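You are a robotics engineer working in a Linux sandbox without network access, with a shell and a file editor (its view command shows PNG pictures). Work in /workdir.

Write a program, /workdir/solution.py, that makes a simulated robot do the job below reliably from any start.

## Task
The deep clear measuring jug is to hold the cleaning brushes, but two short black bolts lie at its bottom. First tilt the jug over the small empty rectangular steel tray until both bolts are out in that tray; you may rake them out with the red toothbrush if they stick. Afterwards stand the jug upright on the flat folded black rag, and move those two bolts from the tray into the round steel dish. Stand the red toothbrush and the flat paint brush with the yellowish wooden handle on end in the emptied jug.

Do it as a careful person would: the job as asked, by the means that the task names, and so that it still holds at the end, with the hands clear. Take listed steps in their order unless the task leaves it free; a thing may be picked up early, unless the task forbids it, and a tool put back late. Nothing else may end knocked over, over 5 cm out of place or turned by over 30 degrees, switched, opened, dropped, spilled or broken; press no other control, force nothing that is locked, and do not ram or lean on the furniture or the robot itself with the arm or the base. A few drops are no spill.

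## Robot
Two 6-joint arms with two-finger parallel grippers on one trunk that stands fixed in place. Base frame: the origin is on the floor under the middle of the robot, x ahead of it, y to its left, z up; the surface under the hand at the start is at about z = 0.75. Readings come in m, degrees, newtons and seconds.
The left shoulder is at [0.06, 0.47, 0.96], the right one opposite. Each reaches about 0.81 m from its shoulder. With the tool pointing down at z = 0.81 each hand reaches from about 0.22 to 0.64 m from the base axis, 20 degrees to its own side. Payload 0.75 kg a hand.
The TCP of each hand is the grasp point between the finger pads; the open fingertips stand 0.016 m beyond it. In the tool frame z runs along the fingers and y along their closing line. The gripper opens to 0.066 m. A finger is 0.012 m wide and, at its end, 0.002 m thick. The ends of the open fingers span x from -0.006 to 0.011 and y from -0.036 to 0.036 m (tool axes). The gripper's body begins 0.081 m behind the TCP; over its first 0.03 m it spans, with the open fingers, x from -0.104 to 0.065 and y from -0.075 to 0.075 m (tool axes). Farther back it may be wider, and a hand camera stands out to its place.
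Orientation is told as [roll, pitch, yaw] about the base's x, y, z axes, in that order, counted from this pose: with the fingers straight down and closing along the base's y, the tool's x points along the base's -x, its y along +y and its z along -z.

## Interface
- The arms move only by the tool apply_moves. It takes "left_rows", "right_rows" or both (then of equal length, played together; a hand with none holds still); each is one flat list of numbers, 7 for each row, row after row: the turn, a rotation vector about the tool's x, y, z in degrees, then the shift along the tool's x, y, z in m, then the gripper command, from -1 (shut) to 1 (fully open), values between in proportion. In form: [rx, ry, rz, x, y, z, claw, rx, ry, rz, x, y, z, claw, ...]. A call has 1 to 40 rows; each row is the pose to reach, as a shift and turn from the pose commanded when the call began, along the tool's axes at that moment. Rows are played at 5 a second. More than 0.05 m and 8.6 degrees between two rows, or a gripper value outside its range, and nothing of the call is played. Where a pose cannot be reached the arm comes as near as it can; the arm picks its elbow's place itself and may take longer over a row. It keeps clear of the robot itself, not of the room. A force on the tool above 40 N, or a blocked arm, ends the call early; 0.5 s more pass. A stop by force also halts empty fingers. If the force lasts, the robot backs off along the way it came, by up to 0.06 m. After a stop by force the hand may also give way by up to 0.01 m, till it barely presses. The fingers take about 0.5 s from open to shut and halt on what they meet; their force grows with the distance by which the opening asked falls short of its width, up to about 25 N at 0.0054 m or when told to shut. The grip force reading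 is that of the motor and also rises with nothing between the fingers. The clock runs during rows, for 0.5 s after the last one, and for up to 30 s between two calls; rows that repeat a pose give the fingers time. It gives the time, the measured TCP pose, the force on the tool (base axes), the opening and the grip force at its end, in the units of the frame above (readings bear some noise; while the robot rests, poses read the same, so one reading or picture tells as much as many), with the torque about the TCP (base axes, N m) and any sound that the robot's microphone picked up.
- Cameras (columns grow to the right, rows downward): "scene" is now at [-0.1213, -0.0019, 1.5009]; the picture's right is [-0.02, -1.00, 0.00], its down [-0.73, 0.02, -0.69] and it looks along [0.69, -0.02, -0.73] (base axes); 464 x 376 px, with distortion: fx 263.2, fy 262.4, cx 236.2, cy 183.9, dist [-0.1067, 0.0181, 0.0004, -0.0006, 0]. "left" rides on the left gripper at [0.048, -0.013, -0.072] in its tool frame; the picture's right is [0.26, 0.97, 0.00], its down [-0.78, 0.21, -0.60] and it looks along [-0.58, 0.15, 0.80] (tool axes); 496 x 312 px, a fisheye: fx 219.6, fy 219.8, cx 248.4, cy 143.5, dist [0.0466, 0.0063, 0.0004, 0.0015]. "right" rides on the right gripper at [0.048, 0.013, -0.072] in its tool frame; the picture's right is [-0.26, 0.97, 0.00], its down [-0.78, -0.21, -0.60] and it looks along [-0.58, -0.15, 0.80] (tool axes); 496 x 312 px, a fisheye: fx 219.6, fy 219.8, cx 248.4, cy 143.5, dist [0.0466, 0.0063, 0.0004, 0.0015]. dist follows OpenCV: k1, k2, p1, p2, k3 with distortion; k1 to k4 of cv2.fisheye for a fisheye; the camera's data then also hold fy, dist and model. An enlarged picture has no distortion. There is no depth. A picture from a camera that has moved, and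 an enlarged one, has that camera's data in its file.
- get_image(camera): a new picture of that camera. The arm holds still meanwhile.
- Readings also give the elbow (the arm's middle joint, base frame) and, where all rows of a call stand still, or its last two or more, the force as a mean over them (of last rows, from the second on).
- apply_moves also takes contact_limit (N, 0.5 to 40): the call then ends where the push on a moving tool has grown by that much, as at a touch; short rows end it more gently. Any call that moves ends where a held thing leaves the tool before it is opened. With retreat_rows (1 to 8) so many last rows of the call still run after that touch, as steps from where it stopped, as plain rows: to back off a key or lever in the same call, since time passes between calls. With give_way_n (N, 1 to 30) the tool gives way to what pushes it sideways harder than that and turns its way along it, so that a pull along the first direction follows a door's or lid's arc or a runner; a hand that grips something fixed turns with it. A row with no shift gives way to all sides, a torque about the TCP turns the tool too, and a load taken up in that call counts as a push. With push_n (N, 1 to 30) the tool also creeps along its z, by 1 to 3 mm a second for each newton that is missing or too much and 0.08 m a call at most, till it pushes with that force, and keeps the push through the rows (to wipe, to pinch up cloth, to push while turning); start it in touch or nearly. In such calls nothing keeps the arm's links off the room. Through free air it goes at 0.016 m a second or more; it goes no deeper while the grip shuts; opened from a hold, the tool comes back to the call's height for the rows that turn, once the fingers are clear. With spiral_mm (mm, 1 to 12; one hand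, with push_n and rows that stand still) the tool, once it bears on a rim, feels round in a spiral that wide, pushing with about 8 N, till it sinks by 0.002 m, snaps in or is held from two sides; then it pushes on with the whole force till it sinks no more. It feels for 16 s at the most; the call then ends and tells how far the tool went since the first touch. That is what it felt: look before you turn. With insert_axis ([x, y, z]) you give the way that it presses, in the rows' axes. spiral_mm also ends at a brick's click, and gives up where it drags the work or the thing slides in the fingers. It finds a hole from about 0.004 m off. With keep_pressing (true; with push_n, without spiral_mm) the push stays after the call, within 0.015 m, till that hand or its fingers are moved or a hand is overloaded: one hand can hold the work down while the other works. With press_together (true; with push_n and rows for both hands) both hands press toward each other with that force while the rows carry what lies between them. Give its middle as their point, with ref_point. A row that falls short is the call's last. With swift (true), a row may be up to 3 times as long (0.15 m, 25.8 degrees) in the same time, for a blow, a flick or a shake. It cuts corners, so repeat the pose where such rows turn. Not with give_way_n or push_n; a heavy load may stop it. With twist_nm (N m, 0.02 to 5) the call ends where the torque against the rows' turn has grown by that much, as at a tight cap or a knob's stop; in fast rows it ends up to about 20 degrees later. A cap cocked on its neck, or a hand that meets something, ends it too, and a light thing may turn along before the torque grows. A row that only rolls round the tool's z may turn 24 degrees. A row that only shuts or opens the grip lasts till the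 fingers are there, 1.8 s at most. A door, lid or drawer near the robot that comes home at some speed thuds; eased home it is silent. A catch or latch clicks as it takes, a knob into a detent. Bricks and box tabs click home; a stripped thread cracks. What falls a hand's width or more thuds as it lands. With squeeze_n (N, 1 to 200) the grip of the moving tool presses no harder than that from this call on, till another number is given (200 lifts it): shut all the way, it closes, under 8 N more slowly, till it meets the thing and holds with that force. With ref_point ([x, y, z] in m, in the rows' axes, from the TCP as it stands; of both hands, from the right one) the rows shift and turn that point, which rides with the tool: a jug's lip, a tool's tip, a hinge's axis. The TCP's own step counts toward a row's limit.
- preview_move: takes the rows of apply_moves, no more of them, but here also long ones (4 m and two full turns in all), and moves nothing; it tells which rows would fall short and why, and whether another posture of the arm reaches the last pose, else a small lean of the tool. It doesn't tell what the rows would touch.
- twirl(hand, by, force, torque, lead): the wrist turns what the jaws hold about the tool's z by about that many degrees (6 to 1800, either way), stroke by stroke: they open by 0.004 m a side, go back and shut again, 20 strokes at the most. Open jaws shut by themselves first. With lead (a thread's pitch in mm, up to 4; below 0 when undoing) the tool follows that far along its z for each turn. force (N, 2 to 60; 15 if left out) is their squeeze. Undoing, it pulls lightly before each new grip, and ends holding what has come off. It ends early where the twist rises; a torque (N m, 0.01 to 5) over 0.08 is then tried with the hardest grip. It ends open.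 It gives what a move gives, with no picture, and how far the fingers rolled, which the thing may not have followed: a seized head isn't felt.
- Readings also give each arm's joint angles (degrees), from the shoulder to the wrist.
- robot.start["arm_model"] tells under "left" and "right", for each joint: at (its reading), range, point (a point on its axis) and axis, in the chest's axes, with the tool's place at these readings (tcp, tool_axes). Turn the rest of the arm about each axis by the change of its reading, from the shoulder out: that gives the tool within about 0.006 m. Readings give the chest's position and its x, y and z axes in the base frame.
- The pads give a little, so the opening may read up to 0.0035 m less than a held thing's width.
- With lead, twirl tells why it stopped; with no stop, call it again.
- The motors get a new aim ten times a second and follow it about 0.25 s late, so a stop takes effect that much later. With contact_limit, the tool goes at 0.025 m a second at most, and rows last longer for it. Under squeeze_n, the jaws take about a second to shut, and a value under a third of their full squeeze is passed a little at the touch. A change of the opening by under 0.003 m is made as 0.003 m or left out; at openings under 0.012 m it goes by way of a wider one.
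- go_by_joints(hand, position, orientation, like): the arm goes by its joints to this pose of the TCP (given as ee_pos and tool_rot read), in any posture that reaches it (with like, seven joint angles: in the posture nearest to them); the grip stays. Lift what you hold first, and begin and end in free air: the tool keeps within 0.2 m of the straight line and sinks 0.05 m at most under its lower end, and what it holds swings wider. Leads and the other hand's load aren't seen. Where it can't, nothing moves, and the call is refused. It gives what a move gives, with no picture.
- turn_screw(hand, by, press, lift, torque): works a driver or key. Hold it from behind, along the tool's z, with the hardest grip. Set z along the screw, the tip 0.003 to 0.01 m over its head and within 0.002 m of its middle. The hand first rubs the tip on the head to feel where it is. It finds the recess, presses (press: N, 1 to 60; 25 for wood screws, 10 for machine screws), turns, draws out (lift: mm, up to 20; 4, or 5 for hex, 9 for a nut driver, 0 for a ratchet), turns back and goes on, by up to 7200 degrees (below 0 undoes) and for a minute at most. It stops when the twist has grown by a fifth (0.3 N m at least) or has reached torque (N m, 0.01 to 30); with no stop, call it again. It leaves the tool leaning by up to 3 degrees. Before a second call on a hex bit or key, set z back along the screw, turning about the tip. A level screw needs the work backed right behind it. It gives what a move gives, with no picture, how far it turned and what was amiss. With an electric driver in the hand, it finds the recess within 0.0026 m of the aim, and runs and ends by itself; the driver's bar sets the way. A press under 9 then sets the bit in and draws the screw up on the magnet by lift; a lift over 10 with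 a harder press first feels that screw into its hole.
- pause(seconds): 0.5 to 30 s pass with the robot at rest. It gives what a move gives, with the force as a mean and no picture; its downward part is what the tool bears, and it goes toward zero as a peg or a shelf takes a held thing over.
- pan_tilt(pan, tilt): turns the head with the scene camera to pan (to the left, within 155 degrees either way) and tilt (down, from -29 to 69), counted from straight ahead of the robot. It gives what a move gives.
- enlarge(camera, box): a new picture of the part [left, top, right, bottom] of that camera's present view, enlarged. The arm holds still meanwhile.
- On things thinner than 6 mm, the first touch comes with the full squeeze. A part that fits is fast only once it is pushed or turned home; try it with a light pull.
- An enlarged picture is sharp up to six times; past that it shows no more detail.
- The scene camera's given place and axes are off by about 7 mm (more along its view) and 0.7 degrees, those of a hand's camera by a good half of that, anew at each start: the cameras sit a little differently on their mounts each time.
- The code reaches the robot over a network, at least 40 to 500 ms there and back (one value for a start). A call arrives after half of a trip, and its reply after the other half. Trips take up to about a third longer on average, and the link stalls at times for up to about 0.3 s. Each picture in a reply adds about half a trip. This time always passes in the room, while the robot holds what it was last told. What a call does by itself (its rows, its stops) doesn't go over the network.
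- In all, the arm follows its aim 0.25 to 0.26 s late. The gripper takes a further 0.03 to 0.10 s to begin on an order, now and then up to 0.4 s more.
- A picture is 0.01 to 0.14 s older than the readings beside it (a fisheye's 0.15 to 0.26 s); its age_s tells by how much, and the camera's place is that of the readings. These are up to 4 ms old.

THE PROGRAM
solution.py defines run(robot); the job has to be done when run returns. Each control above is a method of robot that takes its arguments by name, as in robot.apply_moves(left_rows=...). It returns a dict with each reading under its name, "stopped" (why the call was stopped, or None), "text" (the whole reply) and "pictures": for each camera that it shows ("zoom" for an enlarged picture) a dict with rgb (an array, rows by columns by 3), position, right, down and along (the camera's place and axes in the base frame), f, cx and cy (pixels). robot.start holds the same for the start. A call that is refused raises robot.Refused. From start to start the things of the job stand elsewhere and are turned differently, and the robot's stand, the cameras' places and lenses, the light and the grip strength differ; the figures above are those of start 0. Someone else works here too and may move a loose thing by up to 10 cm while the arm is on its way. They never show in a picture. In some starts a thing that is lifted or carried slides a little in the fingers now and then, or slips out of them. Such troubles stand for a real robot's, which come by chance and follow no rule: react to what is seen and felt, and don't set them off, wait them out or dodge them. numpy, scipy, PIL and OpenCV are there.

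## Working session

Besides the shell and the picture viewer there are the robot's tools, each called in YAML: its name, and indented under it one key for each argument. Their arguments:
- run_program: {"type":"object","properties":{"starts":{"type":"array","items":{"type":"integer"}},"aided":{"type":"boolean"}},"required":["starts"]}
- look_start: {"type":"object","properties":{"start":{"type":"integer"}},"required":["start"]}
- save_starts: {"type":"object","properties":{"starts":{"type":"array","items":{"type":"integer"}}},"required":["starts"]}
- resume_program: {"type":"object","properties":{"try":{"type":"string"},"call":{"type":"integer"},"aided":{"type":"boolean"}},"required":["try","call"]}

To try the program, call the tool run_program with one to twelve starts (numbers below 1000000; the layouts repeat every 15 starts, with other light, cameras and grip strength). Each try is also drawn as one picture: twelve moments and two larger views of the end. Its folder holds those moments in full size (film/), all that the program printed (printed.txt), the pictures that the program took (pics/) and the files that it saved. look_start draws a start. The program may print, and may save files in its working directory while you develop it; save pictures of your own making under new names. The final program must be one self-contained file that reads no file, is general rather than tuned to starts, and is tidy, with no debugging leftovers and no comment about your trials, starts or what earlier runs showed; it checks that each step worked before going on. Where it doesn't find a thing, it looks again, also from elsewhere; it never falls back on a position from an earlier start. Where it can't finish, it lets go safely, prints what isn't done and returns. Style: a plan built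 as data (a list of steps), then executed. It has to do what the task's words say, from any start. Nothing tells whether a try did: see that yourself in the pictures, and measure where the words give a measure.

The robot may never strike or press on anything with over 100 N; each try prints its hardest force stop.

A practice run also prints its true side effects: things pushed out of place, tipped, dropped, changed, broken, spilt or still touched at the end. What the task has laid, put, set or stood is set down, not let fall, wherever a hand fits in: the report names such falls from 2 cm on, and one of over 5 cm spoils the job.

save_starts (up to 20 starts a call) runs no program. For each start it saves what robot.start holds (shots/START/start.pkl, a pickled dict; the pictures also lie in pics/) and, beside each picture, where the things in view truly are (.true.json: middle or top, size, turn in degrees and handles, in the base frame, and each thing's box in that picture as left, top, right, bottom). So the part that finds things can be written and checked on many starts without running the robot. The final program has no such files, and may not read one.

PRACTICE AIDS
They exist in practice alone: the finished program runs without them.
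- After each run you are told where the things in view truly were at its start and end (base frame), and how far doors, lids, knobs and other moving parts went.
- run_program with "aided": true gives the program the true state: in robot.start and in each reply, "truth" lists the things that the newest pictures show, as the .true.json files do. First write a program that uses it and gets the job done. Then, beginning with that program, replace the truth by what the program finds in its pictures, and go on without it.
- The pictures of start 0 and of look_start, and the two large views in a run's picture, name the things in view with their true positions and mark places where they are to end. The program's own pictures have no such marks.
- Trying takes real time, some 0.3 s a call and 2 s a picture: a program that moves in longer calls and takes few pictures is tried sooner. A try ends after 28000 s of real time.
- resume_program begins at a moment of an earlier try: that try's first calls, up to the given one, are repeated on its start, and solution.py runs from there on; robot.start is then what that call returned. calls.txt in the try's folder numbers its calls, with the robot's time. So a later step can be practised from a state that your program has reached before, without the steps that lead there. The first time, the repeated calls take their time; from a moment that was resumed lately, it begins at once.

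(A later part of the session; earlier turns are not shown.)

```bash
cd /workdir && cat src/30_arm.py src/60_planning.py
```

```text
# ---------------------------------------------------------------- arms

JOINTS = [0, 1, 3, 4, 5, 6]                 # the readings that belong to real joints
FULL_OPENING = 0.066
CRUISE = TABLE + 0.19                       # above this height a hand clears all things


class Linkage:
    """Kinematics of one arm: a waist, two links in a plane and a ball wrist."""

    def __init__(self, model, chest):
        point = np.array(model["point"], float)
        self.sense = float(np.sign(model["axis"][0][2]))
        self.shoulder = np.array(chest) + point[1]
        upper = point[3] - point[1]
        self.upper = np.linalg.norm(upper)
        self.fore = np.linalg.norm(point[5] - point[3])
        self.hand = np.linalg.norm(np.array(model["tcp"]) - point[5])
        outward = upper @ heading(self.sense * model["at"][0])
        self.kink = math.degrees(math.atan2(outward, upper[2])) - model["at"][1]
        self.low, self.high = np.array(model["range"], float)[JOINTS].T

    def joints_at(self, q):
        """Elbow, wrist and the pose of the tool."""
        plane = about_z(self.sense * q[0])
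        elbow = self.shoulder + self.upper * (plane @ about_y(q[1] + self.kink))[:, 2]
        fore = plane @ about_y(q[1] + q[2])
        wrist = elbow + self.fore * fore[:, 2]
        R = fore @ about_z(self.sense * q[3]) @ about_y(q[4]) @ about_z(self.sense * q[5])
        return elbow, wrist, Pose(wrist + self.hand * R[:, 2], R)

    def forward(self, q):
        return self.joints_at(q)[2]

    def place_wrist(self, wrist):
        """The first three joints; out of reach, the elbow is straight."""
        x, y, z = (wrist - self.shoulder).T
        cosine = (x * x + y * y + z * z - self.upper ** 2 - self.fore ** 2) / (2 * self.upper * self.fore)
        bend = np.arccos(np.clip(cosine, -1, 1))
        ahead = np.arctan2(self.fore * np.sin(bend), self.upper + self.fore * np.cos(bend))
        lift = np.arctan2(np.hypot(x, y), z) - ahead
        return np.degrees([self.sense * np.arctan2(y, x), lift, bend]).T + [0, -self.kink, self.kink]

    def drawn_in(self, wrist):
        """The level shift that brings the wrist within reach."""
        way = wrist - self.shoulder
        room = math.sqrt(max((0.99 * (self.upper + self.fore)) ** 2 - way[2] ** 2, 0.0))
        return min(0.0, room - math.hypot(*way[:2])) * heading(bearing(way))

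    def inverse(self, pose):
        """Joint angles with the wrist bent downward."""
        axes = pose.R.reshape(-1, 3, 3)
        q = self.place_wrist(pose.p.reshape(-1, 3) - self.hand * axes[..., 2])
        fore = Rotation.from_euler("ZY", np.c_[self.sense * q[:, 0], q[:, 1] + q[:, 2]], degrees=True).as_matrix()
        M = np.swapaxes(fore, 1, 2) @ axes
        wrist = np.degrees([self.sense * np.arctan2(M[:, 1, 2], M[:, 0, 2]), np.arccos(np.clip(M[:, 2, 2], -1, 1)),
                            self.sense * np.arctan2(M[:, 2, 1], -M[:, 2, 0])])
        return np.c_[q, wrist.T].reshape(*pose.p.shape[:-1], 6)


class Arm:
    """Moves one arm in calibrated coordinates and keeps track of what it was told."""

    def __init__(self, rig, name):
        self.rig, self.name = rig, name
        self.links = Linkage(rig.reading["arm_model"][name], rig.reading["chest position"])
        self.errors = np.zeros(15)          # joint zeros, base place, camera place, camera turn
        self.rest = Pose(self.links.shoulder + [0.2, -0.16 * self.links.sense, 0.14], aim(-35 * self.links.sense))
        self.claw = 1.0
        self.way = np.array([0, 0.45, 0.45, 0, 0, 0])       # the way in which each joint last turned
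        self.trim = 0.0                     # the lag of the joints beyond the usual, as last measured
        self.told = self.likely_order()
        self.dead_ends = []                 # poses from which the arm would go no further

    @property
    def read_pose(self):
        reading = self.rig.reading
        R = Rotation.from_euler("xyz", reading[self.name + "_tool_rot"], degrees=True).as_matrix()
        return Pose(reading[self.name + "_ee_pos"], R @ aim(0))

    @property
    def angles(self):
        return np.array(self.rig.reading[self.name + "_joint angles"], float)[JOINTS]

    @property
    def opening(self):
        return self.rig.reading[self.name + "_gripper_width"]

    @property
    def pose(self):
        return self.corrected(self.angles, self.read_pose, self.errors)

    def corrected(self, angles, read, errors):
        """Where the tool really is at these readings."""
        change = self.links.forward(angles + errors[:6]) @ self.links.forward(angles).inverse()
        return (change @ read).shifted(errors[6:9] * 1e-3)

    def camera_pose(self, angles, read, given, errors):
        """Where the hand camera really is, from the pose given with its picture."""
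        mount = read.inverse() @ given
        mount = Pose(mount.p + errors[9:12] * 1e-3, turn(errors[12:15]) @ mount.R)
        return self.corrected(angles, read, errors) @ mount

    def solve(self, pose):
        """Joint readings at which the tool really has this pose."""
        return self.links.inverse(pose.shifted(-self.errors[6:9] * 1e-3)) - self.errors[:6]

    def slack(self, chains):
        """Degrees left to a joint's limit or to a straight joint along chains of poses; below zero if out of reach."""
        q, links = self.solve(chains), self.links
        left = np.minimum(q - links.low, links.high - q)
        left[..., 2] = np.minimum(left[..., 2], 2 * (q[..., 2] - links.kink - 14))
        left[..., 4] = np.minimum(left[..., 4], q[..., 4] - 15)
        jumps = np.abs(np.diff(q, axis=-2)).max((-1, -2), initial=0)
        return np.where(jumps > 60, -90.0, left.min((-1, -2)))

    def gets_stuck(self, pose):
        return any(distance < 0.03 and angle < 12 for distance, angle in map(pose.gap, self.dead_ends))

    def angles_for(self, pose):
        q = self.solve(pose)
        if q[2] + self.errors[2] < self.links.kink + 3:
            raise Trouble(f"the {self.name} hand cannot reach {pose.p.round(2)}")
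        return q

    def forearm(self, pose):
        """Points on the middle line of the forearm with the tool at this pose."""
        elbow, wrist, _ = self.links.joints_at(self.links.inverse(pose))
        return np.linspace(wrist, elbow, 12)

    def lead(self, q, way):
        """Degrees by which the order has to be ahead of the soft joints, for their load and for their friction."""
        _, wrist, tool = self.links.joints_at(q)
        lever = span((wrist + tool.p) / 2, self.links.shoulder) - 0.45
        friction = np.array([0.11, 0.92 + 1.4 * lever, 0.35, 0.08, 0.16, 0.14])
        return [0, -1.2 - 2.8 * lever, -0.4, 0, 0, 0] + way * friction

    def likely_order(self):
        """The order under which the arm would rest where it is."""
        q = self.links.inverse(self.read_pose)
        return self.links.forward(q + self.lead(q, self.way))

    def play(self, orders):
        """Sends poses as rows. Raises Trouble if the robot stops on the way."""
        for first in range(0, len(orders), 40):
            part = orders[first:first + 40]
            back = self.told.inverse()
            rows = [[*turn_vector((back @ o).R), *(back @ o).p, self.claw] for o in part]
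            reply = self.rig.call("apply_moves", **{self.name + "_rows": np.ravel(rows).tolist()})
            self.told = part[-1]
            if reply["stopped"]:
                self.told, self.way = self.read_pose, np.array([0, 1, 1, 0, 0, 0])
                raise Trouble(f"the {self.name} arm was stopped: {reply['stopped']}")
            if "out of reach" in reply["text"] or self.told.gap(self.read_pose)[0] > 0.055:
                self.told = self.likely_order()
                self.dead_ends.append(self.pose)
                raise Trouble(f"the {self.name} arm fell short of its aim")

    def run_through(self, orders, speed, spin):
        """Plays a chain of poses at so many m and degrees a row, with a soft start and end."""
        chain = [self.told, *orders]
        gaps = np.array([a.gap(b) for a, b in zip(chain, chain[1:])])
        marks = np.r_[0.0, np.cumsum(np.maximum(gaps[:, 0] / speed, gaps[:, 1] / spin) + 1e-6)]
        count = int(marks[-1] + 2) if marks[-1] > 1 else 1
        steps = np.minimum(1.0, 0.5 * np.minimum(np.arange(count) + 1, count - np.arange(count)))
        rows = []
        for mark in np.cumsum(steps) * marks[-1] / steps.sum():
            k = min(np.searchsorted(marks, mark), len(chain) - 1)
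            rows.append(chain[k - 1].toward(chain[k], (mark - marks[k - 1]) / (marks[k] - marks[k - 1])))
        self.play(rows + rows[-1:])

    def follow(self, poses, speed=0.012, spin=5.0):
        """Moves the tool through the poses. A joint's slack is taken up before it turns round."""
        joints, orders = [self.angles_for(pose) for pose in in_steps([self.pose, *poses])], []
        for ends in zip(joints, joints[1:]):
            self.way = np.clip(self.way + (ends[1] - ends[0]) / 0.06, -1, 1)
            orders += [self.links.forward(q + self.lead(q, self.way) + self.trim) for q in ends]
        self.run_through(orders, speed, spin)

    def nudge(self, target):
        """A short, exact move from free air: the lag that the joints show now is allowed for."""
        q = self.solve(self.pose)
        self.trim = np.clip(self.links.inverse(self.told) - q - self.lead(q, self.way), -2.5, 2.5)
        self.follow([target])

    def settle(self, target, within=0.0015, tries=4):
        """Nudges the tool until it rests at the target."""
        for _ in range(tries):
            distance, angle = self.pose.gap(target)
            if distance < within and angle < 1.2:
                break
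            self.nudge(target)

    def touch_down(self, target):
        """Lowers the tool to the target. If a surface stops it short of that, it eases off till it barely touches."""
        self.nudge(target)
        short = self.pose.p[2] - target.p[2]
        if short > 0.001:
            self.follow([self.pose.raised(0.001), target.raised(short + 0.0008)])

    def lifted(self, pose, floor, outline):
        """The pose raised until the outline is over the floor, and drawn in as far as reach demands."""
        pose = pose.raised(max(0.0, floor - pose(outline)[:, 2].min()))
        return pose.shifted(self.links.drawn_in(pose.p - self.links.hand * pose.R[:, 2] - self.errors[6:9] * 1e-3))

    def route(self, target, floor, outline):
        """Poses that lead up over the floor, across by turning each wrist joint evenly, and down to the target."""
        links, ends = self.links, [self.lifted(pose, floor, outline) for pose in (self.pose, target)]
        start, end = (self.angles_for(pose) for pose in ends)
        first, last = links.joints_at(start)[1], links.joints_at(end)[1]
        across = []
        for share in np.linspace(0, 1, 25):
            wrist, q = first + share * (last - first), start + share * (end - start)
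            for _ in range(4):
                q[:3] = links.place_wrist(wrist + links.drawn_in(wrist))
                pose = links.forward(q + self.errors[:6]).shifted(self.errors[6:9] * 1e-3)
                wrist = wrist + UP * max(0.0, floor - pose(outline)[:, 2].min())
            across.append(pose)
        return [*across, target]

    def sweep(self, route, speed, spin):
        self.trim = 0.0
        self.follow(route, speed, spin)

    def travel(self, target):
        """Takes the empty hand to the target, over all things."""
        self.sweep(self.route(target, CRUISE, hand_outline(self.opening)), 0.045, 8.0)

    def set_opening(self, width):
        last, self.claw = self.claw, float(np.clip(2 * width / FULL_OPENING - 1, -1, 1))
        if self.claw != last:
            self.play([self.told] * 3)


# ---------------------------------------------------------------- grasps and ways

# the tool's pose in the thing's own axes, the opening, and how far the hand comes along its fingers
Grasp = namedtuple("Grasp", "pose opening stroke cost")
Hold = namedtuple("Hold", "arm name grasp")
# for each way a thing's poses from the approach to the aim, and whether it rests there without the hand
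Ways = namedtuple("Ways", "poses cost rests", defaults=[True])
HOVER = 0.045                               # a hand looks once more from this far off its aim
TIGHT, ROOMY = 0.003, 0.010                 # the least clearance, and the one beyond which more is of no use


def fingertips_at(point, axes):
    return Pose(point - axes @ TIP, axes)


def backed(pose, by):
    """A tool pose drawn back along the fingers."""
    return pose.shifted(-by * pose.R[..., 2])


def resting_grasp(point, axes, opening, cost):
    """A grasp of a flat thing, with the fingers down on what it lies on."""
    pose = fingertips_at(point, axes)
    lowest = pose(np.concatenate(hand_parts(opening)[:2]))[:, 2].min()
    return Grasp(pose.raised(-lowest - 0.0015), opening, HOVER, cost)


def jug_grasps():
    """Grips of the handle from either side, with one finger between it and the wall."""
    kinds = ((75, 0, 0.097, 0), (82, 0, 0.104, 0.1), (65, 180, 0.097, 0.4))
    for azimuth, (lean, roll, z, cost) in itertools.product((-90, 90), kinds):
        axes = aim(azimuth, lean, roll)
        yield Grasp(fingertips_at([-0.0955, 0.0, z] + 0.011 * axes[:, 2], axes), 0.031, 0.075, cost)


def brush_grasps(name):
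    """Grasps near the end of the handle and, mainly to shift a brush, elsewhere along it."""
    for lean, sideways in itertools.product((40, 47, 30), (0, -10, 10)):
        cost = abs(lean - 40) / 50 + abs(sideways) / 15
        yield resting_grasp([BRUSHES[name][0] + 0.021, 0, 0], turn([sideways, 0, 0]) @ aim(0, lean), 0.032, cost)
    for x, opening, cost in ((-0.04, 0.03, 2.0), (-0.015, 0.03, 2.0), (-0.068, 0.03, 3.0),
                             (0.03, 0.044, 3.0), (0.062, 0.044, 4.0)):
        for lean, sideways, roll in itertools.product((0, -20, 20, -42, 42), (0, -8, 8, -15, 15), (0, 180)):
            yield resting_grasp([x, 0, 0], turn([sideways, 0, 0]) @ aim(0, lean, roll), opening,
                                cost + (sideways / 10) ** 2 + (abs(lean) > 20))


def bolt_grasps():
    """Grasps across the bolt and, where there is no room for that, by its two ends or askew."""
    kinds = [(0, 0.028, 0, 0), (0, 0.02, 0, 0.3), (0, 0.024, -0.005, 0.4), (25, 0.028, 0, 0.5), (-25, 0.028, 0, 0.5),
             (90, 0.036, 0, 0.6), (90, 0.042, 0.003, 0.8), (90, 0.042, -0.003, 0.8)]
    kinds += [(askew, 0.03, aside, 1.5) for askew in (-70, -45, -20, 0, 20, 45, 70, 90) for aside in (-0.005, 0.005)]
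    for askew, opening, aside, cost in kinds:
        for lean, roll in itertools.product((0, -20, 20, -35, 35), (0, 180)):
            yield resting_grasp(aside * heading(askew), aim(askew, lean, roll), opening, cost + abs(lean) / 60)


GRASPS = {"jug": list(jug_grasps()), "bolt": list(bolt_grasps()),
          **{name: list(brush_grasps(name)) for name in BRUSHES}}


def from_above(aims, height=HOVER):
    """Ways straight down to aims, given as pairs of a pose and a cost."""
    poses, costs = zip(*aims)
    lifts = stacked([lying(0, 0, 0, z) for z in np.linspace(height, 0, int(height / 0.03) + 2)])
    return Ways(lifts @ stacked(poses)[:, None], np.array(costs))


def pouring_ways(tray, most):
    """Ways to tip the jug over its spout by so many degrees, the lip low over the tray."""
    def tipped(azimuth, tilt):
        axes = about_z(azimuth) @ about_y(tilt)
        height = np.interp(tilt, (0, 25, 60, 90, 110), (0.205, 0.18, 0.12, 0.05, 0.03))
        return Pose(tray.p - 0.055 * heading(azimuth) + height * UP - axes @ JUG_LIP, axes)

    azimuths = np.arange(0, 360, 10)
    return Ways(stacked([stacked([tipped(a, tilt) for tilt in np.linspace(0, most, 11)]) for a in azimuths]),
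                0.5 * np.abs(np.sin(np.radians(azimuths - tray.yaw))), rests=False)


def rag_ways(rag):
    """Ways to stand the jug on the middle of the rag's wide part."""
    return from_above((lying(*rag(RAG_MIDDLE)[:2], yaw, TABLE + FLOORS["rag"][1]), 0) for yaw in range(0, 360, 10))


def basin_ways(name, basin):
    """Ways to bring a bolt down to the floor of the dish or the tray; the higher ones are a last resort."""
    def aims():
        gaps, spots = ((0.003, 0.0), (0.008, 0.3), (0.025, 2.0)), [*ring(0.018, 8), (0.0, 0.0)]
        for (gap, cost), spot, yaw, pitch in itertools.product(gaps, spots, range(0, 360, 20), range(-54, 55, 6)):
            place = basin.p + [*spot, FLOORS[name][1] + gap + abs(pitch) / 6000]
            yield Pose(place, about_z(yaw) @ about_y(pitch)), cost + abs(pitch) / 200

    return from_above(aims(), 0.05)


def standing(name, foot, toward, lean, facing):
    """The pose of a brush on its bristles, leaning toward one azimuth and with its upper side to another."""
    axes = turn(lean * heading(toward + 90)) @ about_z(facing) @ about_y(90)
    return Pose(foot - axes @ [BRUSHES[name][1], 0.0, BRUSH_MIDDLE], axes)


def jug_ways(jug, name):
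    """Ways to lower a brush into the jug until its bristles nearly touch the floor."""
    def aims():
        for gap, facing, turned in itertools.product((0.003, 0.012), range(0, 360, 15), range(0, 360, 45)):
            for lean, shift, cost in ((9, 0.019, 0.0), (12, 0.008, 0.3), (0, 0.02, 0.3)):
                foot = jug.p + (JUG_FLOOR + gap) * UP + shift * heading(facing + turned)
                yield standing(name, foot, facing + turned, lean, facing), cost + 40 * gap

    return from_above(aims(), JUG_HEIGHT + 0.02)


def spare_ways(name, home, room):
    """Ways to set a thing aside on the bare strip of the bench from the jug's first place to the front."""
    spots = [lying(home[0] - back, home[1] + aside, yaw) for back in (0.0, 0.05, 0.1) for aside in (0.0, -0.05, 0.05)
             for yaw in range(0, 360, 20)]
    gaps = np.array([room.clearance(spot(SOLIDS[name][::3]), 0.04) for spot in spots])
    return from_above(zip(spots, np.where(gaps > 0.012, 1 - gaps / 0.04, 5.0)))


def bare(hold):
    return hand_outline(hold.grasp.opening)


def carried(hold):
    """The hand and what it holds, in tool axes."""
    load = SOLIDS[hold.name]
    return np.r_[bare(hold), hold.grasp.pose.inverse()(load[::len(load) // 600 + 1])]


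def comfort(arm, chains):
    """Up to one for chains of tool poses that keep the joints off their limits."""
    slack = arm.slack(chains)
    return np.where(slack > 4, np.minimum(slack, 20) / 20, -np.inf)


def freedom(arm, poses, outline, room, wanted):
    """Up to one for tool poses, reached from above, with room all round; minus infinity if less than wanted."""
    clear = ROOMY
    for pose in (*poses[::-1], poses[0].raised(0.05), poses[0].raised(0.1)):
        clear = min(clear, room.clearance(pose(outline), ROOMY), pose(HAND_CORNERS)[:, 2].min() - TABLE - 0.006)
        if clear < max(TIGHT, wanted * ROOMY):
            return -np.inf
    for pose in (poses[0], poses[-1]):
        read = arm.links.forward(arm.solve(pose))       # the robot keeps clear of itself by its own readings
        if off_robot(read(outline)) < -0.001 or room.clearance(arm.forearm(pose), 0.06) < 0.045 or arm.gets_stuck(pose):
            return -np.inf
    return clear / ROOMY


def legs(hold, ways, shape):
    """The tool's chains on the ways, and those of the open hand at their ends, each with the outline that moves."""
    chains = ways.poses @ hold.grasp.pose
    strokes = stacked([lying(0, 0, 0, -share * hold.grasp.stroke) for share in (1.0, 0.5, 0.0)])
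    return [(chains, shape(hold))] + [(chains[:, -1:] @ strokes, bare(hold))] * ways.rests


def best_way(holds, ways, room, least=-np.inf, shape=carried):
    """The way that suits all the holds best, and its merit; None if no way has more merit than the least."""
    if least >= 2 * len(holds):
        return None, least
    moves, chosen = [(hold.arm, legs(hold, ways, shape)) for hold in holds], None
    hopes = sum(1 + np.min([comfort(arm, chains) for chains, _ in parts], 0) for arm, parts in moves) - ways.cost
    for k in np.argsort(-hopes):
        merit = hopes[k]
        if merit <= least + 0.02:
            break
        for arm, parts in moves:
            free = 1.0
            for chains, outline in parts:
                if merit + free - 1 > least:
                    free = min(free, freedom(arm, chains[k], outline, room, least - merit + 1))
            merit += free - 1
        if merit > least:
            least, chosen = merit, ways.poses[k]
    return chosen, least


def best_first(rated):
    return sorted(rated, key=lambda pair: -pair[0])


def rated_holds(arms, name, ways, room, least=-np.inf, shape=carried):
    """The holds with which a thing can go one of the ways, each after its merit, the best one first."""
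    rated = []
    for arm, grasp in itertools.product(arms, GRASPS[name]):
        hold = Hold(arm, name, grasp)
        way, merit = best_way([hold], ways, room, least + grasp.cost, shape)
        if way is not None:
            rated.append((merit - grasp.cost, hold))
    return best_first(rated)


def best_hold(starts, ways, room):
    """Of rated holds, the one that best goes one of the ways, or None, and the merit of both parts."""
    least, chosen = 0.0, None
    for merit, hold in starts:
        way, finish = best_way([hold], ways, room, least - merit)
        if way is not None:
            least, chosen = merit + finish, hold
    return chosen, least


def best_detour(starts, finishes, spare, room):
    """Of rated holds, one with which to set a thing aside so that another can finish, and the way; or None."""
    least, chosen = -np.inf, None
    for (merit, hold), (finish, second) in itertools.product(starts[:32], finishes[:8]):
        way, between = best_way([hold, second], spare, room, max(least - merit - finish, 2.0))
        if way is not None:
            least, chosen = merit + between + finish, (hold, way)
    return chosen
```

```bash
cd /workdir && cat src/70_job.py
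```

```text
# ---------------------------------------------------------------- keeping track of the things

STRAY = 0.12                                # a thing is sought this far round its last place
THINGS = ("tray", "dish", "rag", "jug", *BRUSHES)


def surroundings(points, margin):
    """The corners of a box round the points, wider by the margin."""
    points = np.reshape(points, (-1, 3))
    low, high = points.min(0) - [margin, margin, 0], points.max(0) + [margin, margin, 0]
    return np.array(list(itertools.product(*zip(low, high))))


class Bench:
    """What is known of the things on the bench, and the ways to look at them."""

    def __init__(self, rig):
        self.rig = rig
        self.things = {}                    # the last known pose of each thing that rests on the bench
        self.bolts = {"tray": [], "dish": []}
        self.stood = {}                     # the brushes in the jug, in its axes
        self.first_sight = None

    def jug_and_brushes(self):
        jug = self.things.get("jug")
        return [("jug", jug)] + [(name, jug @ pose) for name, pose in self.stood.items()] if jug else []

    def room(self, without):
        others = [(name, pose) for name, pose in self.things.items() if name not in (without, "jug")]
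        bolts = [("bolt", pose) for poses in self.bolts.values() for pose in poses]
        return Room(others + bolts + self.jug_and_brushes() * (without != "jug"))

    def views_of(self, points, arm=None):
        return [self.rig.look(camera, points) for camera in ["scene"] + ([arm.name] if arm else [])]

    def rest_height(self, name, point):
        for below in ("tray", "dish", "rag"):
            if below != name and below in self.things and rests_on(below, self.things[below], point):
                return TABLE + FLOORS[below][1]
        return TABLE

    def spot(self, views, name, grid, z=TABLE, yaw=0.0, swing=180.0):
        """The likeliest pose of a thing within the grid, on what it would rest on there, and its rating."""
        pose = search(views, name, grid, z, yaw, swing)
        height = self.rest_height(name, pose.p)
        if height != z:
            pose = search(views, name, Grid.around(pose.p, 0.015, grid.step), height, pose.yaw, 30.0, count=1)
        return pose, rating(views, KINDS[name].probes, pose)

    def finds(self, views, name, point=None, radius=STRAY):
        """Seeks a thing round a point or on the whole bench, and notes its pose if it is there."""
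        kind = KINDS[name]
        if name in BRUSHES and "jug" in self.things:
            views = [view.without(self.things["jug"](JUG_CONTENTS)) for view in views]
        grid = Grid(BENCH, kind.step) if point is None else Grid.around(point, radius, kind.step)
        pose, score = self.spot(views, name, grid)
        if score >= kind.enough:
            self.things[name] = pose
        return score >= kind.enough

    def finds_again(self, name, arm=None):
        """Seeks a thing near its last place. Partly hidden, it only has to show that it is still there."""
        last, (model, _, step, enough) = self.things[name], KINDS[name]
        views = self.views_of(surroundings(last(model.points), 0.06), arm)
        stayed = refine(functools.partial(likeness, views, model), last, (0.003, 0.003, 0), (0, 0, 2), caution=0.005)
        staying = rating(views, model, stayed, 0.25)
        pose, score = self.spot(views, name, Grid.around(last.p, STRAY, step), last.p[2], last.yaw, 50.0)
        distance, angle = last.gap(pose)
        if score >= enough and (distance < 0.015 and angle < 15 or score > 1.25 * staying):
            self.things[name] = pose
            return True
        return staying >= 0.7 * enough or arm is not None and share_seen(views, model, last) < 0.3

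    def sight(self, name, arm):
        """Looks again, also with this hand's camera, at a thing that the hand is near."""
        if not (self.finds_bolt_again(arm) if name == "bolt" else self.finds_again(name, arm)):
            raise Trouble(f"the {name} is no longer seen in its place")

    def locate(self, *names):
        """Finds things with the hands free: near their last places, else anywhere, else with the hand cameras."""
        for name in names:
            self.rig.use(None)
            if name in self.things and self.finds_again(name) or self.finds([mosaic(self.rig.survey())], name):
                continue
            points = [self.things[name].p] if name in self.things else []
            for point in points + [[x, y, TABLE] for x in (0.32, 0.56) for y in (-0.1, -0.35, 0.2)]:
                around = surroundings(point, 0.2)
                if self.finds(self.views_of(around, self.rig.peek(around, floor=CRUISE + 0.08)), name, point, 0.18):
                    break
            else:
                raise Trouble(f"the {name} cannot be found")

    def take_stock(self, views):
        """Notes the poses of all things that the head's survey shows, and returns it as one view."""
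        overview = mosaic(views)
        for name in THINGS:
            if name in self.stood or name in self.things and self.finds([overview], name, self.things[name].p):
                continue
            self.finds([overview], name)
        return overview

    def count_bolts(self, place, expected):
        """Counts the bolts in the tray or the dish from over its middle and, if too few, from over each quarter."""
        self.locate(place)
        pose, (outline, height) = self.things[place], FLOORS[place]
        half = np.r_[np.max(outline, 0) * 5e-4, 0.0]
        floor, found = pose.raised(height), []
        corners = np.c_[square(-1, 1, -1, 1), np.zeros(4)]
        for middles in [corners * half, *(corners[:, None] * half)]:
            arm = self.rig.peek(floor(middles))
            for middle in middles:
                grid = Grid.around(floor(middle), np.linalg.norm(half), 0.001)
                view = self.rig.look(arm.name, floor(middle + corners * (half + 0.018)))
                found += find_bolts(view, grid, floor.p[2], rests_on(place, pose, grid.points(0), 0.004))
            self.bolts[place] = [bolt.pose for bolt in sure_bolts(found)[:2]]
            if len(self.bolts[place]) >= expected:
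                break
        return len(self.bolts[place])

    def finds_bolt_again(self, arm):
        """Seeks the bolt that is to be taken near its last place, keeping the sense of its axis."""
        last = self.things["bolt"]
        view = self.rig.look(arm.name, surroundings(last.p, 0.045))
        found = sure_bolts(find_bolts(view, Grid.around(last.p, 0.03, 0.001), last.p[2]))
        found = [bolt for bolt in found if all(span(bolt.pose.p, other.p) > 0.005 for other in self.bolts["tray"])]
        if not found:
            return view.shows(last(SOLIDS["bolt"])).mean() < 0.8
        _, pose, stance = min(found, key=lambda bolt: span(bolt.pose.p, last.p))
        self.things["bolt"] = Pose(pose.p, about_z(last.yaw + (stance.tilt < 1) * wrap(2 * (pose.yaw - last.yaw)) / 2))
        return True

    def stray_bolts(self):
        """Seeks bolts on the bench: at dark spots that were not there at first, and along the way from tray to dish."""
        def outside(grid):
            return ~np.any([rests_on(name, self.things[name], grid.points(0), -0.02) for name in self.bolts], 0)

        self.locate("tray", "dish")
        grid = Grid(BENCH, 0.002)
        now, then = (dark_spots(view, grid, TABLE) for view in (mosaic(self.rig.survey()), self.first_sight))
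        new = (now - cv2.dilate(then, disc(3))) * outside(grid)
        points = [at_height(grid.place(*cell), TABLE) for cell in peaks(new, 5, 20) if new[cell] > 0.2]
        tray, dish = self.things["tray"].p, self.things["dish"].p
        for point in points + list(np.linspace(tray, dish, 6)[2:5]):
            around, grid = surroundings(point, 0.07), Grid.around(point, 0.06, 0.001)
            view = self.rig.look(self.rig.peek(around).name, around)
            found = sure_bolts(find_bolts(view, grid, self.rest_height("bolt", point), outside(grid)))
            if found:
                return [bolt.pose for bolt in found]
        return []

    def sees_standing(self, name):
        """Looks into the jug for a brush, with the head and from one or more other sides."""
        self.locate("jug")
        jug = self.things["jug"]
        around = surroundings(jug(JUG_CONTENTS), 0.01)
        views, side = self.views_of(around), bearing(jug.p - self.rig.eye("scene").p)
        for azimuth in (side - 90, side + 90, side):
            views.append(self.rig.look(self.rig.peek(around, aim(azimuth, 45)[:, 2], CRUISE + 0.02).name, around))
            pose, score = find_standing(views, name, jug)
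            if score >= STANDING_ENOUGH:
                self.stood[name] = jug.inverse() @ pose
                return True
        self.stood.pop(name, None)
        return False


# ---------------------------------------------------------------- handling them

LOW = TABLE + 0.075                         # a load is carried at this height where nothing tall is near
INLAND = 0.35                               # beyond this x, a load that slips stays on the bench


class Hands:
    """Takes, carries and sets down one thing at a time."""

    def __init__(self, rig, bench):
        self.rig, self.bench = rig, bench
        self.hold = None
        self.failed = []                    # holds that went wrong, and are less likely to be chosen again
        self.spare_place = None             # the far end of a bare strip of the bench

    def holding(self):
        return self.hold is not None and self.hold.arm.opening > 0.0015

    def check_hold(self):
        """Makes sure that the thing is in the fingers, and notes how it sits there."""
        arm, name, grasp = self.hold
        if not self.holding():
            raise Trouble(f"the {name} has slipped out of the fingers")
        if name == "bolt":
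            return
        inverse, kind = grasp.pose.inverse(), KINDS[name]
        views = self.bench.views_of(surroundings((arm.pose @ inverse)(SOLIDS[name]), 0.02), arm)
        model = kind.probes._replace(points=inverse(kind.probes.points))
        slide, caution = (0.005, 0.008) if name == "jug" else (0.002, 0.03)
        seat = refine(functools.partial(likeness, views, model), arm.pose, (slide, 0.001, slide), (1.5, 5, 1.5),
                      about=TIP, first=4000, caution=caution)
        if rating(views, model, seat) >= kind.enough:
            self.hold = Hold(arm, name, grasp._replace(pose=grasp.pose @ seat.inverse() @ arm.pose))

    def close_on(self, hold):
        """Shuts the fingers on a thing. If a stop halts them, it eases off and lets them go on."""
        arm, name, grasp = hold
        self.hold = Hold(arm, name, grasp._replace(pose=self.bench.things[name].inverse() @ arm.pose))
        try:
            arm.set_opening(0.0)
        except Trouble:
            arm.follow([arm.pose.raised(0.001)])
            self.rig.call("pause", seconds=1.0)
        if not self.holding():
            raise Trouble(f"the fingers missed the {name}")
        if name == "bolt" and 0.0135 < arm.opening < 0.018:
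            self.release()
            raise Trouble("the fingers did not get one bolt squarely")
        del self.bench.things[name]

    def lift_off(self):
        """Lifts what was grasped: first a little aside if it lies under something, then away from the bench's edge."""
        arm, name, grasp = self.hold
        outline, room, start = carried(self.hold), self.bench.room(name), arm.pose.raised(0.004)

        def clearance(poses, enough):
            return min(room.clearance(pose(outline), enough) for pose in in_steps(poses, 0.012))

        def room_to_rise(aside):
            poses = [start.shifted(0.015 * unit(aside)), start.shifted(aside), start.shifted(aside).raised(JUG_HEIGHT)]
            return clearance(poses, 0.005) if arm.slack(stacked(poses[:2])) > 0 else -1.0

        aside = np.zeros(3)
        if room_to_rise(aside) < 0.005:
            aside = max([aside] + [length * heading(azimuth) for length in (0.015, 0.035, 0.06)
                                   for azimuth in range(0, 360, 30)], key=room_to_rise)
        if aside.any():
            arm.follow([start, start.shifted(aside)], 0.005)
        top = start.shifted(aside).raised(HOVER)
        inward = max(0.0, INLAND - (top @ grasp.pose.inverse()).p[0]) * heading(0)
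        ends = (top.shifted(share * inward) for share in (1.0, 0.75, 0.5, 0.25))
        free = (end for end in ends
                if arm.slack(stacked([top, end])) > 4 and clearance([top, end, end.raised(0.1)], 0.02) > 0.011)
        arm.follow([top, next(free, top)], 0.02)

    def take(self, hold):
        """Closes in on a thing, looking twice on the way, grasps it and lifts it. Gives up if it has moved."""
        arm, name, grasp = hold
        things = self.bench.things
        planned = things[name]
        self.rig.use(arm)
        arm.set_opening(grasp.opening)
        arm.travel(backed(planned @ grasp.pose, grasp.stroke))
        for share, within in ((0.8, 0.003), (0.35, 0.0015)):
            self.bench.sight(name, arm)
            distance, angle = planned.gap(things[name])
            if distance > 0.01 or angle > 15:
                return False
            arm.settle(backed(things[name] @ grasp.pose, share * grasp.stroke), within)
        arm.touch_down(things[name] @ grasp.pose)
        self.close_on(hold)
        self.lift_off()
        self.check_hold()
        return True

    def carry(self, target):
        """Takes the laden hand to the target, low unless the jug is in the way."""
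        arm, outline, tall = self.hold.arm, carried(self.hold), Room(self.bench.jug_and_brushes())
        route = arm.route(target, LOW, outline)
        if any(tall.clearance(np.r_[pose(outline), arm.forearm(pose)], 0.06) < 0.05 for pose in route):
            route = arm.route(target, CRUISE, outline)
        arm.sweep(route, 0.03, 7.0)

    def bring(self, ways_of, goal=None):
        """Carries the held thing to the start of the best way, looks again and returns the tool's poses on it."""
        for trip in range(5):
            arm, name, grasp = self.hold
            ways = ways_of()
            starts = ways.poses[:, 0] @ grasp.pose
            turns = Rotation.from_matrix(starts.R @ arm.pose.R.T).magnitude()
            moves = np.linalg.norm(starts.p - arm.pose.p, axis=1)
            ways = ways._replace(cost=ways.cost + (0.1 * turns if trip == 0 else turns + 5 * moves))
            way = best_way([self.hold], ways, self.bench.room(name))[0]
            if way is None:
                raise Trouble(f"the hand finds no way with the {name}")
            poses = way @ grasp.pose
            distance, angle = arm.pose.gap(poses[0])
            if trip > 0 and distance < 0.035 and angle < 20:
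                return poses
            self.carry(poses[0])
            self.check_hold()
            if goal:
                self.bench.sight(goal, arm)
        raise Trouble(f"the way with the {self.hold.name} keeps changing")

    def put(self, ways_of, goal=None):
        """Sets the held thing down at the end of the best way, lets go and draws back. Returns its pose."""
        poses = self.bring(ways_of, goal)
        arm, name, grasp = self.hold
        arm.settle(poses[0], 0.003)
        arm.settle(poses[-1].raised(0.012), 0.002)
        arm.touch_down(poses[-1])
        if not self.holding():
            raise Trouble(f"the {name} has slipped out of the fingers")
        pose = arm.pose @ grasp.pose.inverse()
        self.release()
        return lying(*pose.p[:2], pose.yaw, self.bench.rest_height(name, pose.p))

    def release(self):
        """Opens the fingers and draws them back."""
        (arm, _, grasp), self.hold = self.hold, None
        arm.set_opening(grasp.opening)
        arm.follow([backed(arm.pose, grasp.stroke).raised(0.002)])

    def spare_ways(self, name):
        return spare_ways(name, self.spare_place, self.bench.room(name))

    def holds(self, name):
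        """The rated holds with which a thing can be taken where it lies."""
        here = from_above([(self.bench.things[name], 0.0)])
        rated = rated_holds(self.rig.arms.values(), name, here, self.bench.room(name), shape=bare)
        return best_first((merit - 0.4 * self.failed.count(hold), hold) for merit, hold in rated)

    def detour(self, starts, ways, least):
        """One of the rated holds, and the way to a spot from where the thing can go one of the ways; or None."""
        name = starts[0][1].name
        room = self.bench.room(name)
        finishes = rated_holds(self.rig.arms.values(), name, ways, room, least)
        return best_detour(starts, finishes, self.spare_ways(name), room)

    def put_aside(self, way):
        name = self.hold.name
        ways = from_above((way[-1] @ lying(0, 0, yaw, 0), abs(yaw) / 20) for yaw in (0, -10, 10, -20, 20))
        self.bench.things[name] = self.put(lambda: ways)

    def fetch(self, name, ways):
        """Takes a thing so that it can go one of the ways, if need be after moving it to a better place."""
        may_shift = True
        for _ in range(5):
            starts = self.holds(name)
            if not starts:
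                raise Trouble(f"no hand can take the {name} where it lies")
            hold, merit = best_hold(starts, ways, self.bench.room(name))
            detour = may_shift and merit < 2.3 and self.detour(starts, ways, max(0.0, merit - 1.0))
            if not (detour or hold):
                raise Trouble(f"no hand can take the {name} where it has to go")
            hold = detour[0] if detour else hold
            try:
                taken = self.take(hold)
            except Trouble:
                self.failed.append(hold)
                raise
            if taken and not detour:
                return
            if taken:
                self.put_aside(detour[1])
                may_shift = False
        raise Trouble(f"the {name} keeps moving")

    def let_go(self):
        """Sets down what is still held, and takes both hands out of the way."""
        if self.holding():
            self.check_hold()
            name = self.hold.name
            ways = basin_ways("tray", self.bench.things["tray"]) if name == "bolt" else self.spare_ways(name)
            self.bench.things[name] = self.put(lambda: ways)
        if self.hold:
            self.release()
        self.rig.use(None)


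# ---------------------------------------------------------------- the steps of the job

class Job:
    """Each step, and the check that it has worked."""

    def __init__(self, robot):
        self.rig = Rig(robot)
        self.bench = Bench(self.rig)
        self.hands = Hands(self.rig, self.bench)
        self.things = self.bench.things
        self.pours = self.bolt_trips = 0
        self.troubled = False

    def recover(self):
        self.hands.let_go()
        self.things.pop("bolt", None)
        if self.bench.first_sight:
            self.bench.take_stock(self.rig.survey())
        self.troubled = False

    def get_bearings(self):
        self.bench.first_sight = self.bench.take_stock(self.rig.calibrate())
        self.bench.locate(*(name for name in THINGS if name not in self.things))
        self.hands.spare_place = self.things["jug"].p

    def has_bearings(self):
        return self.hands.spare_place is not None

    def pour(self):
        """Tips the jug over the tray, further each time. A bolt that has jumped out of the tray is put back instead."""
        def ways():
            return pouring_ways(self.things["tray"], most)

        strays = self.bench.stray_bolts() if self.pours else []
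        if strays:
            return self.shift_bolt(strays, "tray")
        most = min(125 + 12 * self.pours, 150)
        self.bench.locate("tray", "jug")
        self.hands.fetch("jug", ways())
        poses, arm = self.hands.bring(ways, "tray"), self.hands.hold.arm
        steep = int(10 * 85 / most) + 1
        arm.follow(list(poses[:steep]), 0.025, 6.0)
        self.pours += 1
        arm.follow(list(poses[steep:]), 0.012, 2.0)
        arm.follow(list(poses[::-1].raised(0.02)), 0.025, 7.0)
        self.hands.check_hold()
        detour = self.hands.detour([(0.0, self.hands.hold)], rag_ways(self.things["rag"]), 0.0)
        if detour:
            self.hands.put_aside(detour[1])
        self.hands.let_go()

    def bolts_are_out(self):
        return self.pours > 0 and self.bench.count_bolts("tray", 2) == 2

    def stand_jug(self):
        def ways():
            return rag_ways(self.things["rag"])

        self.hands.fetch("jug", ways())
        self.things["jug"] = self.hands.put(ways, "rag")

    def jug_is_on_rag(self):
        self.bench.locate("rag", "jug")
        return span(self.things["jug"].p, self.things["rag"](RAG_MIDDLE)) < 0.02

    def shift_bolt(self, bolts, goal):
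        """Moves one of the bolts into the tray or the dish; the fingers may push the other one only if they have to."""
        def ways():
            return basin_ways(goal, self.things[goal])

        resting = [bolt for bolt in self.bench.bolts["tray"] if bolt not in bolts]
        for bolt, others in [(one, [other for other in bolts if other is not one]) for one in bolts] + [(bolts[0], [])]:
            self.things["bolt"], self.bench.bolts["tray"] = bolt, resting + others
            if self.hands.holds("bolt"):
                break
        self.hands.fetch("bolt", ways())
        self.hands.put(ways, goal)

    def move_bolt(self):
        self.bench.locate("dish")
        self.bench.count_bolts("tray", max(1, 2 - len(self.bench.bolts["dish"])))
        bolts = self.bench.bolts["tray"] or self.bench.stray_bolts()
        if not bolts:
            raise Trouble("no bolt is left to be seen")
        self.bolt_trips += 1
        self.shift_bolt(bolts, "dish")

    def bolts_are_in_dish(self, count):
        return self.bolt_trips >= count and self.bench.count_bolts("dish", count) >= count

    def stand_brush(self, name):
        def ways():
            return jug_ways(self.things["jug"], name)

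        self.bench.locate("jug", name)
        self.hands.fetch(name, ways())
        self.hands.put(ways, "jug")

    def brush_stands(self, name):
        return name not in self.things and self.bench.sees_standing(name)

    def clear_hands(self):
        self.hands.let_go()

    def hands_are_clear(self):
        return self.hands.hold is None and all(self.rig.is_parked(arm) for arm in self.rig.arms.values())
```

```bash
cd /workdir && cat src/50_rig.py src/80_plan.py; cat dev/h5.py; cat dev/p3.py; cat dev/reg2.py; ls dev
```

```text
# ---------------------------------------------------------------- the robot as a whole

JOINT_BOX = 0.04 * np.array(list(itertools.product((-1, 1), repeat=3)))


class Rig:
    """Both arms and the three cameras, in one calibrated frame."""

    def __init__(self, robot):
        self.robot = robot
        self.reading = dict(robot.start)
        self.arms = {name: Arm(self, name) for name in HANDS}
        self.head_error = np.zeros(6)
        self.wide = {name: View(robot.start["pictures"][name]) for name in ("scene", *HANDS)}
        self.mounts = {name: self.arms[name].read_pose.inverse() @ self.wide[name].pose for name in HANDS}

    def call(self, control, **arguments):
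        try:
            reply = getattr(self.robot, control)(**arguments)
        except self.robot.Refused as refusal:
            raise Trouble(f"{control} was refused: {refusal}") from refusal
        self.reading.update(reply)
        return reply

    def picture(self, camera, box=None):
        if box is None:
            return self.call("get_image", camera=camera)["pictures"][camera]
        return self.call("enlarge", camera=camera, box=box)["pictures"]["zoom"]

    def eye(self, camera, given=None):
        """The calibrated pose of a camera."""
        if camera == "scene":
            return adjusted(given or self.wide[camera].pose, self.head_error)
        arm = self.arms[camera]
        return arm.camera_pose(arm.angles, arm.read_pose, arm.read_pose @ self.mounts[camera], arm.errors)

    def look(self, camera, points=None):
        """A calibrated view: the whole picture, or an enlargement that holds the points."""
        box = None
        if points is not None:
            box = View(self.wide[camera].picture, self.eye(camera)).box(points)
        if box and camera != "scene" and max(box[2] - box[0], box[3] - box[1]) > 280:
            box = None
        view = View(self.picture(camera, box), self.eye(camera))
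        for arm in self.arms.values():
            parts = [arm.pose(part) for part in hand_parts(arm.opening)]
            if camera == "scene":
                joints = [arm.links.shoulder, *arm.links.joints_at(arm.angles)[:2]]
                parts += [np.r_[a + JOINT_BOX, b + JOINT_BOX] for a, b in zip(joints, joints[1:])]
            for part in parts if camera == "scene" else parts[:2] * (camera == arm.name):
                view.hide(part)
        return view

    def is_parked(self, arm):
        return arm.pose.gap(arm.rest)[0] < 0.03

    def use(self, working):
        """Takes the empty hands out of the head camera's way, except for the one that is to work."""
        for arm in self.arms.values():
            if arm is not working and not self.is_parked(arm):
                arm.travel(arm.rest)

    def peek(self, points, ray=-UP, floor=CRUISE):
        """Brings a hand to where it sees the points between its open fingers, as nearly along the ray as it can."""
        sights = np.array([aim(azimuth, slant, spin) for slant in (0, 15, 30, 45) for azimuth in range(0, 360, 30)
                           for spin in range(0, 360, 20)])
        rays, options = sights[..., 2], []
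        for arm in self.arms.values():
            mount = self.mounts[arm.name].p
            axes = sights @ about_y(40) @ turn([-math.copysign(9, mount[1]), 0, 0])
            lowest = (axes @ hand_outline(FULL_OPENING)[::7].T)[:, 2].min(1)
            camera = axes @ mount
            distances = (floor - points[:, 2].mean() + camera[:, 2] - lowest) / -rays[:, 2]
            poses = Pose(points.mean(0) - distances[:, None] * rays - camera, axes)
            merits = 3 * rays @ ray + 0.3 * comfort(arm, poses[:, None]) + 0.05 * axes[:, :, 2] @ arm.pose.R[:, 2]
            options.append((merits.max(), arm, poses[merits.argmax()]))
        merit, arm, pose = max(options, key=lambda option: option[0])
        if merit == -np.inf:
            raise Trouble(f"no hand can look at {points.mean(0).round(2)}")
        self.use(arm)
        arm.set_opening(FULL_OPENING)
        arm.travel(pose)
        return arm

    def survey(self):
        """Enlarged head views that together cover the bench."""
        x0, x1, y0, y1 = BENCH
        xs, ys = (x0, 0.5, x1), np.linspace(y0, y1, 4)
        return [self.look("scene", [[x, y, TABLE] for x in xs[i:i + 2] for y in ys[j:j + 2]])
                for i in range(2) for j in range(3)]

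    def calibration_shots(self, name, stations):
        arm, shots = self.arms[name], []
        sense = arm.links.sense
        for x, y, z, azimuth, lean in stations:
            arm.travel(Pose([x, y * sense, z], aim(azimuth * sense, lean)))
            self.call("pause", seconds=0.5)
            shots.append(Shot(arm, arm.angles, arm.read_pose, View(self.picture(name))))
        self.use(None)
        return shots

    def calibrate(self):
        """Measures the errors of arms and cameras. Returns the survey in the calibrated frame."""
        self.call("pan_tilt", pan=0.0, tilt=55.0)
        self.use(None)
        self.wide["scene"] = View(self.picture("scene"))
        views, shots = self.survey(), []
        for stations in CALIBRATION_STATIONS:
            for name in HANDS:
                shots += self.calibration_shots(name, stations)
            shifts = {name: find_camera_shift([s for s in shots if s.arm.name == name], arm.opening)
                      for name, arm in self.arms.items()}
            head_error, errors, support = calibrate(views, shots, shifts)
            if all(sum(n >= 30 for n, s in zip(support, shots) if s.arm.name == name) >= 3 for name in HANDS):
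                self.head_error = head_error
                for name, arm in self.arms.items():
                    arm.errors = errors[name]
                return [View(view.picture, self.eye("scene")) for view in views]
        raise Trouble("the hand cameras do not recognise the bench")


# x, y, z, azimuth and lean of the right hand; mirrored for the left. The second set is a reserve.
CALIBRATION_STATIONS = (
    ((0.52, -0.30, 0.97, 30, 5), (0.42, -0.20, 0.97, 100, 10), (0.30, -0.05, 0.97, 20, 0),
     (0.36, -0.12, 0.98, 170, -15), (0.33, -0.22, 0.97, 60, -20)),
    ((0.45, -0.10, 0.98, 40, 0), (0.55, -0.40, 0.98, 70, 0), (0.30, -0.15, 0.97, 0, 0),
     (0.40, -0.25, 0.98, 130, 0)))


# ---------------------------------------------------------------- the plan

# what is to be achieved, the skill that does it, the check that it holds, and the steps that have to hold first
Step = namedtuple("Step", "words do done needs")
BEARINGS = Step("calibrate and find all things", Job.get_bearings, Job.has_bearings, [])
POUR = Step("tilt the jug until both bolts lie in the tray", Job.pour, Job.bolts_are_out, [BEARINGS])
JUG = Step("stand the jug upright on the rag", Job.stand_jug, Job.jug_is_on_rag, [POUR])
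BOLTS = [Step(f"move the {which} bolt into the dish", Job.move_bolt,
              functools.partial(Job.bolts_are_in_dish, count=count), [POUR])
         for count, which in ((1, "first"), (2, "second"))]
STAND = [Step(f"stand the {name} in the jug", functools.partial(Job.stand_brush, name=name),
              functools.partial(Job.brush_stands, name=name), [POUR, JUG])
         for name in BRUSHES]
CLEAR = Step("take the hands clear", Job.clear_hands, Job.hands_are_clear, [])
PLAN = [BEARINGS, POUR, JUG, *BOLTS, *STAND,
        JUG, BOLTS[1], *STAND,              # what has to hold at the end is checked, and mended, once more
        CLEAR]
TRIES = 5


def achieve(job, step):
    """Works on a step until its check holds or the tries are spent."""
    for tried in range(TRIES + 1):
        try:
            if job.troubled:
                job.recover()
            if step.done(job):
                return True
            if tried < TRIES:
                step.do(job)
        except Exception as trouble:        # whatever has gone wrong, the hands still have to let go safely
            print(f"While trying to {step.words}: {trouble}.")
            job.troubled = True
    return False


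def run(robot):
    job, achieved = Job(robot), {}
    for step in PLAN:
        achieved[step.words] = all(achieved[need.words] for need in step.needs) and achieve(job, step)
    undone = [words for words, done in achieved.items() if not done]
    print("Not done: " + "; ".join(undone) + "." if undone else "The job is done.")
from data import *
D=pickle.load(open('holds.pkl','rb')); R=[]
for run,n,h,es in D:
    views=[view_of(e) for e in es]; name=h[1]; g=Pose(h[2],h[3]); tool=Pose(h[4],h[5]); kind=KINDS[name]
    B=tool@g.inverse()
    if B.tilt<45: continue
    model=kind.probes._replace(points=g.inverse()(kind.probes.points))
    seat=refine(functools.partial(likeness,views,model),tool,(0.002,0.001,0.002),(1.5,5,1.5),TIP,4000,0.03)
    s=unit(B.p-views[0].pose.p)
    R.append((name[0],s@tool.R[:,2],*(s@B.R),share_seen(views[:1],model,seat),rating(views[:1],model,seat),rating(views[1:],model,seat)))
for name in 'tp':
    a=np.array(sorted(x[1:] for x in R if x[0]==name)); print(name,len(a),'cos | sight in brush axes | seen, head, hand')
    for c in np.array_split(a,8): print('  ',len(c),c[:,0].min().round(2),c[:,0].max().round(2),np.abs(c[:,1:4]).mean(0).round(2),c[:,3].mean().round(2),'seen',c[:,4].min().round(2),'head',np.percentile(c[:,5],[0,50]).round(2),'hand',np.median(c[:,6]).round(2))
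from p2 import *
import sol
def tryplan(th,name,ways,home):
    t0=time.time(); room=Room([(n,p) for n,p in th.items() if n!=name]); out='direct'; th=dict(th)
    for k in range(2):
        starts=rated_holds(arms,name,from_above([(th[name],0)]),room,shape=bare)
        if not starts: return 'NOSTART',None,time.time()-t0
        h,m=best_hold(starts,ways,room)
        if m>2.3 or k: break
        d=best_detour(starts,rated_holds(arms,name,ways,room,max(0,m-1.0)),spare_ways(name,home,room),room)
        if not d: break
        th[name]=d[1][-1]; out=f'detour(c{d[0].grasp.cost:.1f})'
    if not h: return 'NOFINISH '+out,None,time.time()-t0
    w,f=best_way([h],ways,room)
    return f'{out} m{m:.1f}',w[-1],time.time()-t0
def free_spot(th,name,p):
    room=Room([(n,q) for n,q in th.items() if n!=name and n!='rag']); pts=p(SOLIDS[name])
    return room.clearance(pts)>0.003 and pts[:,0].min()>0.215 and not any(rests_on(n,th[n],p.p) for n in('tray','dish','jug') if n!=name)
if __name__=='__main__':
  rng=np.random.default_rng(int(sys.argv[1]))
  for it in range(int(sys.argv[2])):
    s=rng.integers(15); th=layout(s); home=th['jug'].p
    r,th['jug'],t=tryplan(th,'jug',rag_ways(th['rag']),home)
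    for k in range(4):
        b=list(BRUSHES)[k%2]
        while True:
            if k<2: p=lying(*(th['jug'].p[:2]+rng.uniform(0.05,0.18)*heading(rng.uniform(0,360))[:2]),rng.uniform(0,360))
            else: p=lying(rng.uniform(0.25,0.55),rng.uniform(-0.3,0.2),rng.uniform(0,360))
            if free_spot(th,b,p): break
        t2=dict(th); t2[b]=p
        r,_,t=tryplan(t2,b,jug_ways(th['jug'],b),home)
        print(s,b[:5],p.p[:2],round(p.yaw),'jug',th['jug'].p[:2],round(th['jug'].yaw),r,f'{t:.0f}s',flush=True)
from p3 import *
for s in map(int,sys.argv[1:]):
    th=layout(s); home=th['jug'].p; out=[]
    out.append(tryplan(th,'jug',pouring_ways(th['tray'],125),home)[0])
    r,j,_=tryplan(th,'jug',rag_ways(th['rag']),home); out.append(r); th['jug']=j or th['jug']
    th['bolt']=th['tray']@lying(0.03,0.02,40*s,0.002); out.append(tryplan(th,'bolt',basin_ways('dish',th['dish']),home)[0]); del th['bolt']
    for b in BRUSHES:
        r,p,_=tryplan(th,b,jug_ways(th['jug'],b),home); out.append(r); th[b]=p or th[b]
    print(s,out,flush=True)
b0.py
b1.py
b2.py
b3.py
b4.py
b5.py
b6.py
b7.py
ba.py
bd.py
bolts.pkl
c1.py
c2.py
c3.py
c4.py
c5.py
cands.pkl
core0.py
data.py
dbg.py
ds.py
e1.py
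e10.py
e11.py
e2.py
e3.py
e4.py
e5.py
e6.py
e7.py
e8.py
e9.py
ed.py
ed1.py
ed10.py
ed11.py
ed12.py
ed13.py
ed14.py
ed15.py
ed2.py
ed3.py
ed4.py
ed5.py
ed6.py
ed7.py
ed8.py
ed9.py
errs.pkl
errs.py
ev.py
ev2.py
exp_body.py
g1.py
g2.py
g3.py
h1.py
h2.py
h3.py
h4.py
h5.py
holds.pkl
holds.py
hook.py
j1.py
j2.py
lint.py
mkjug.py
mv.py
o1.txt
o2.txt
ov2.py
over.py
p1.py
p2.py
p3.py
p4.py
p5.py
q1.py
q2.py
q3.py
q4.py
reg.py
reg2.py
same.py
sheet.py
show.py
sl.py
sol.py
t1.py
t2.py
t3.py
t4.py
t5.py
tjug.py
tr.py
truthbolts.py
viz.py
w1.py
w2.py
```

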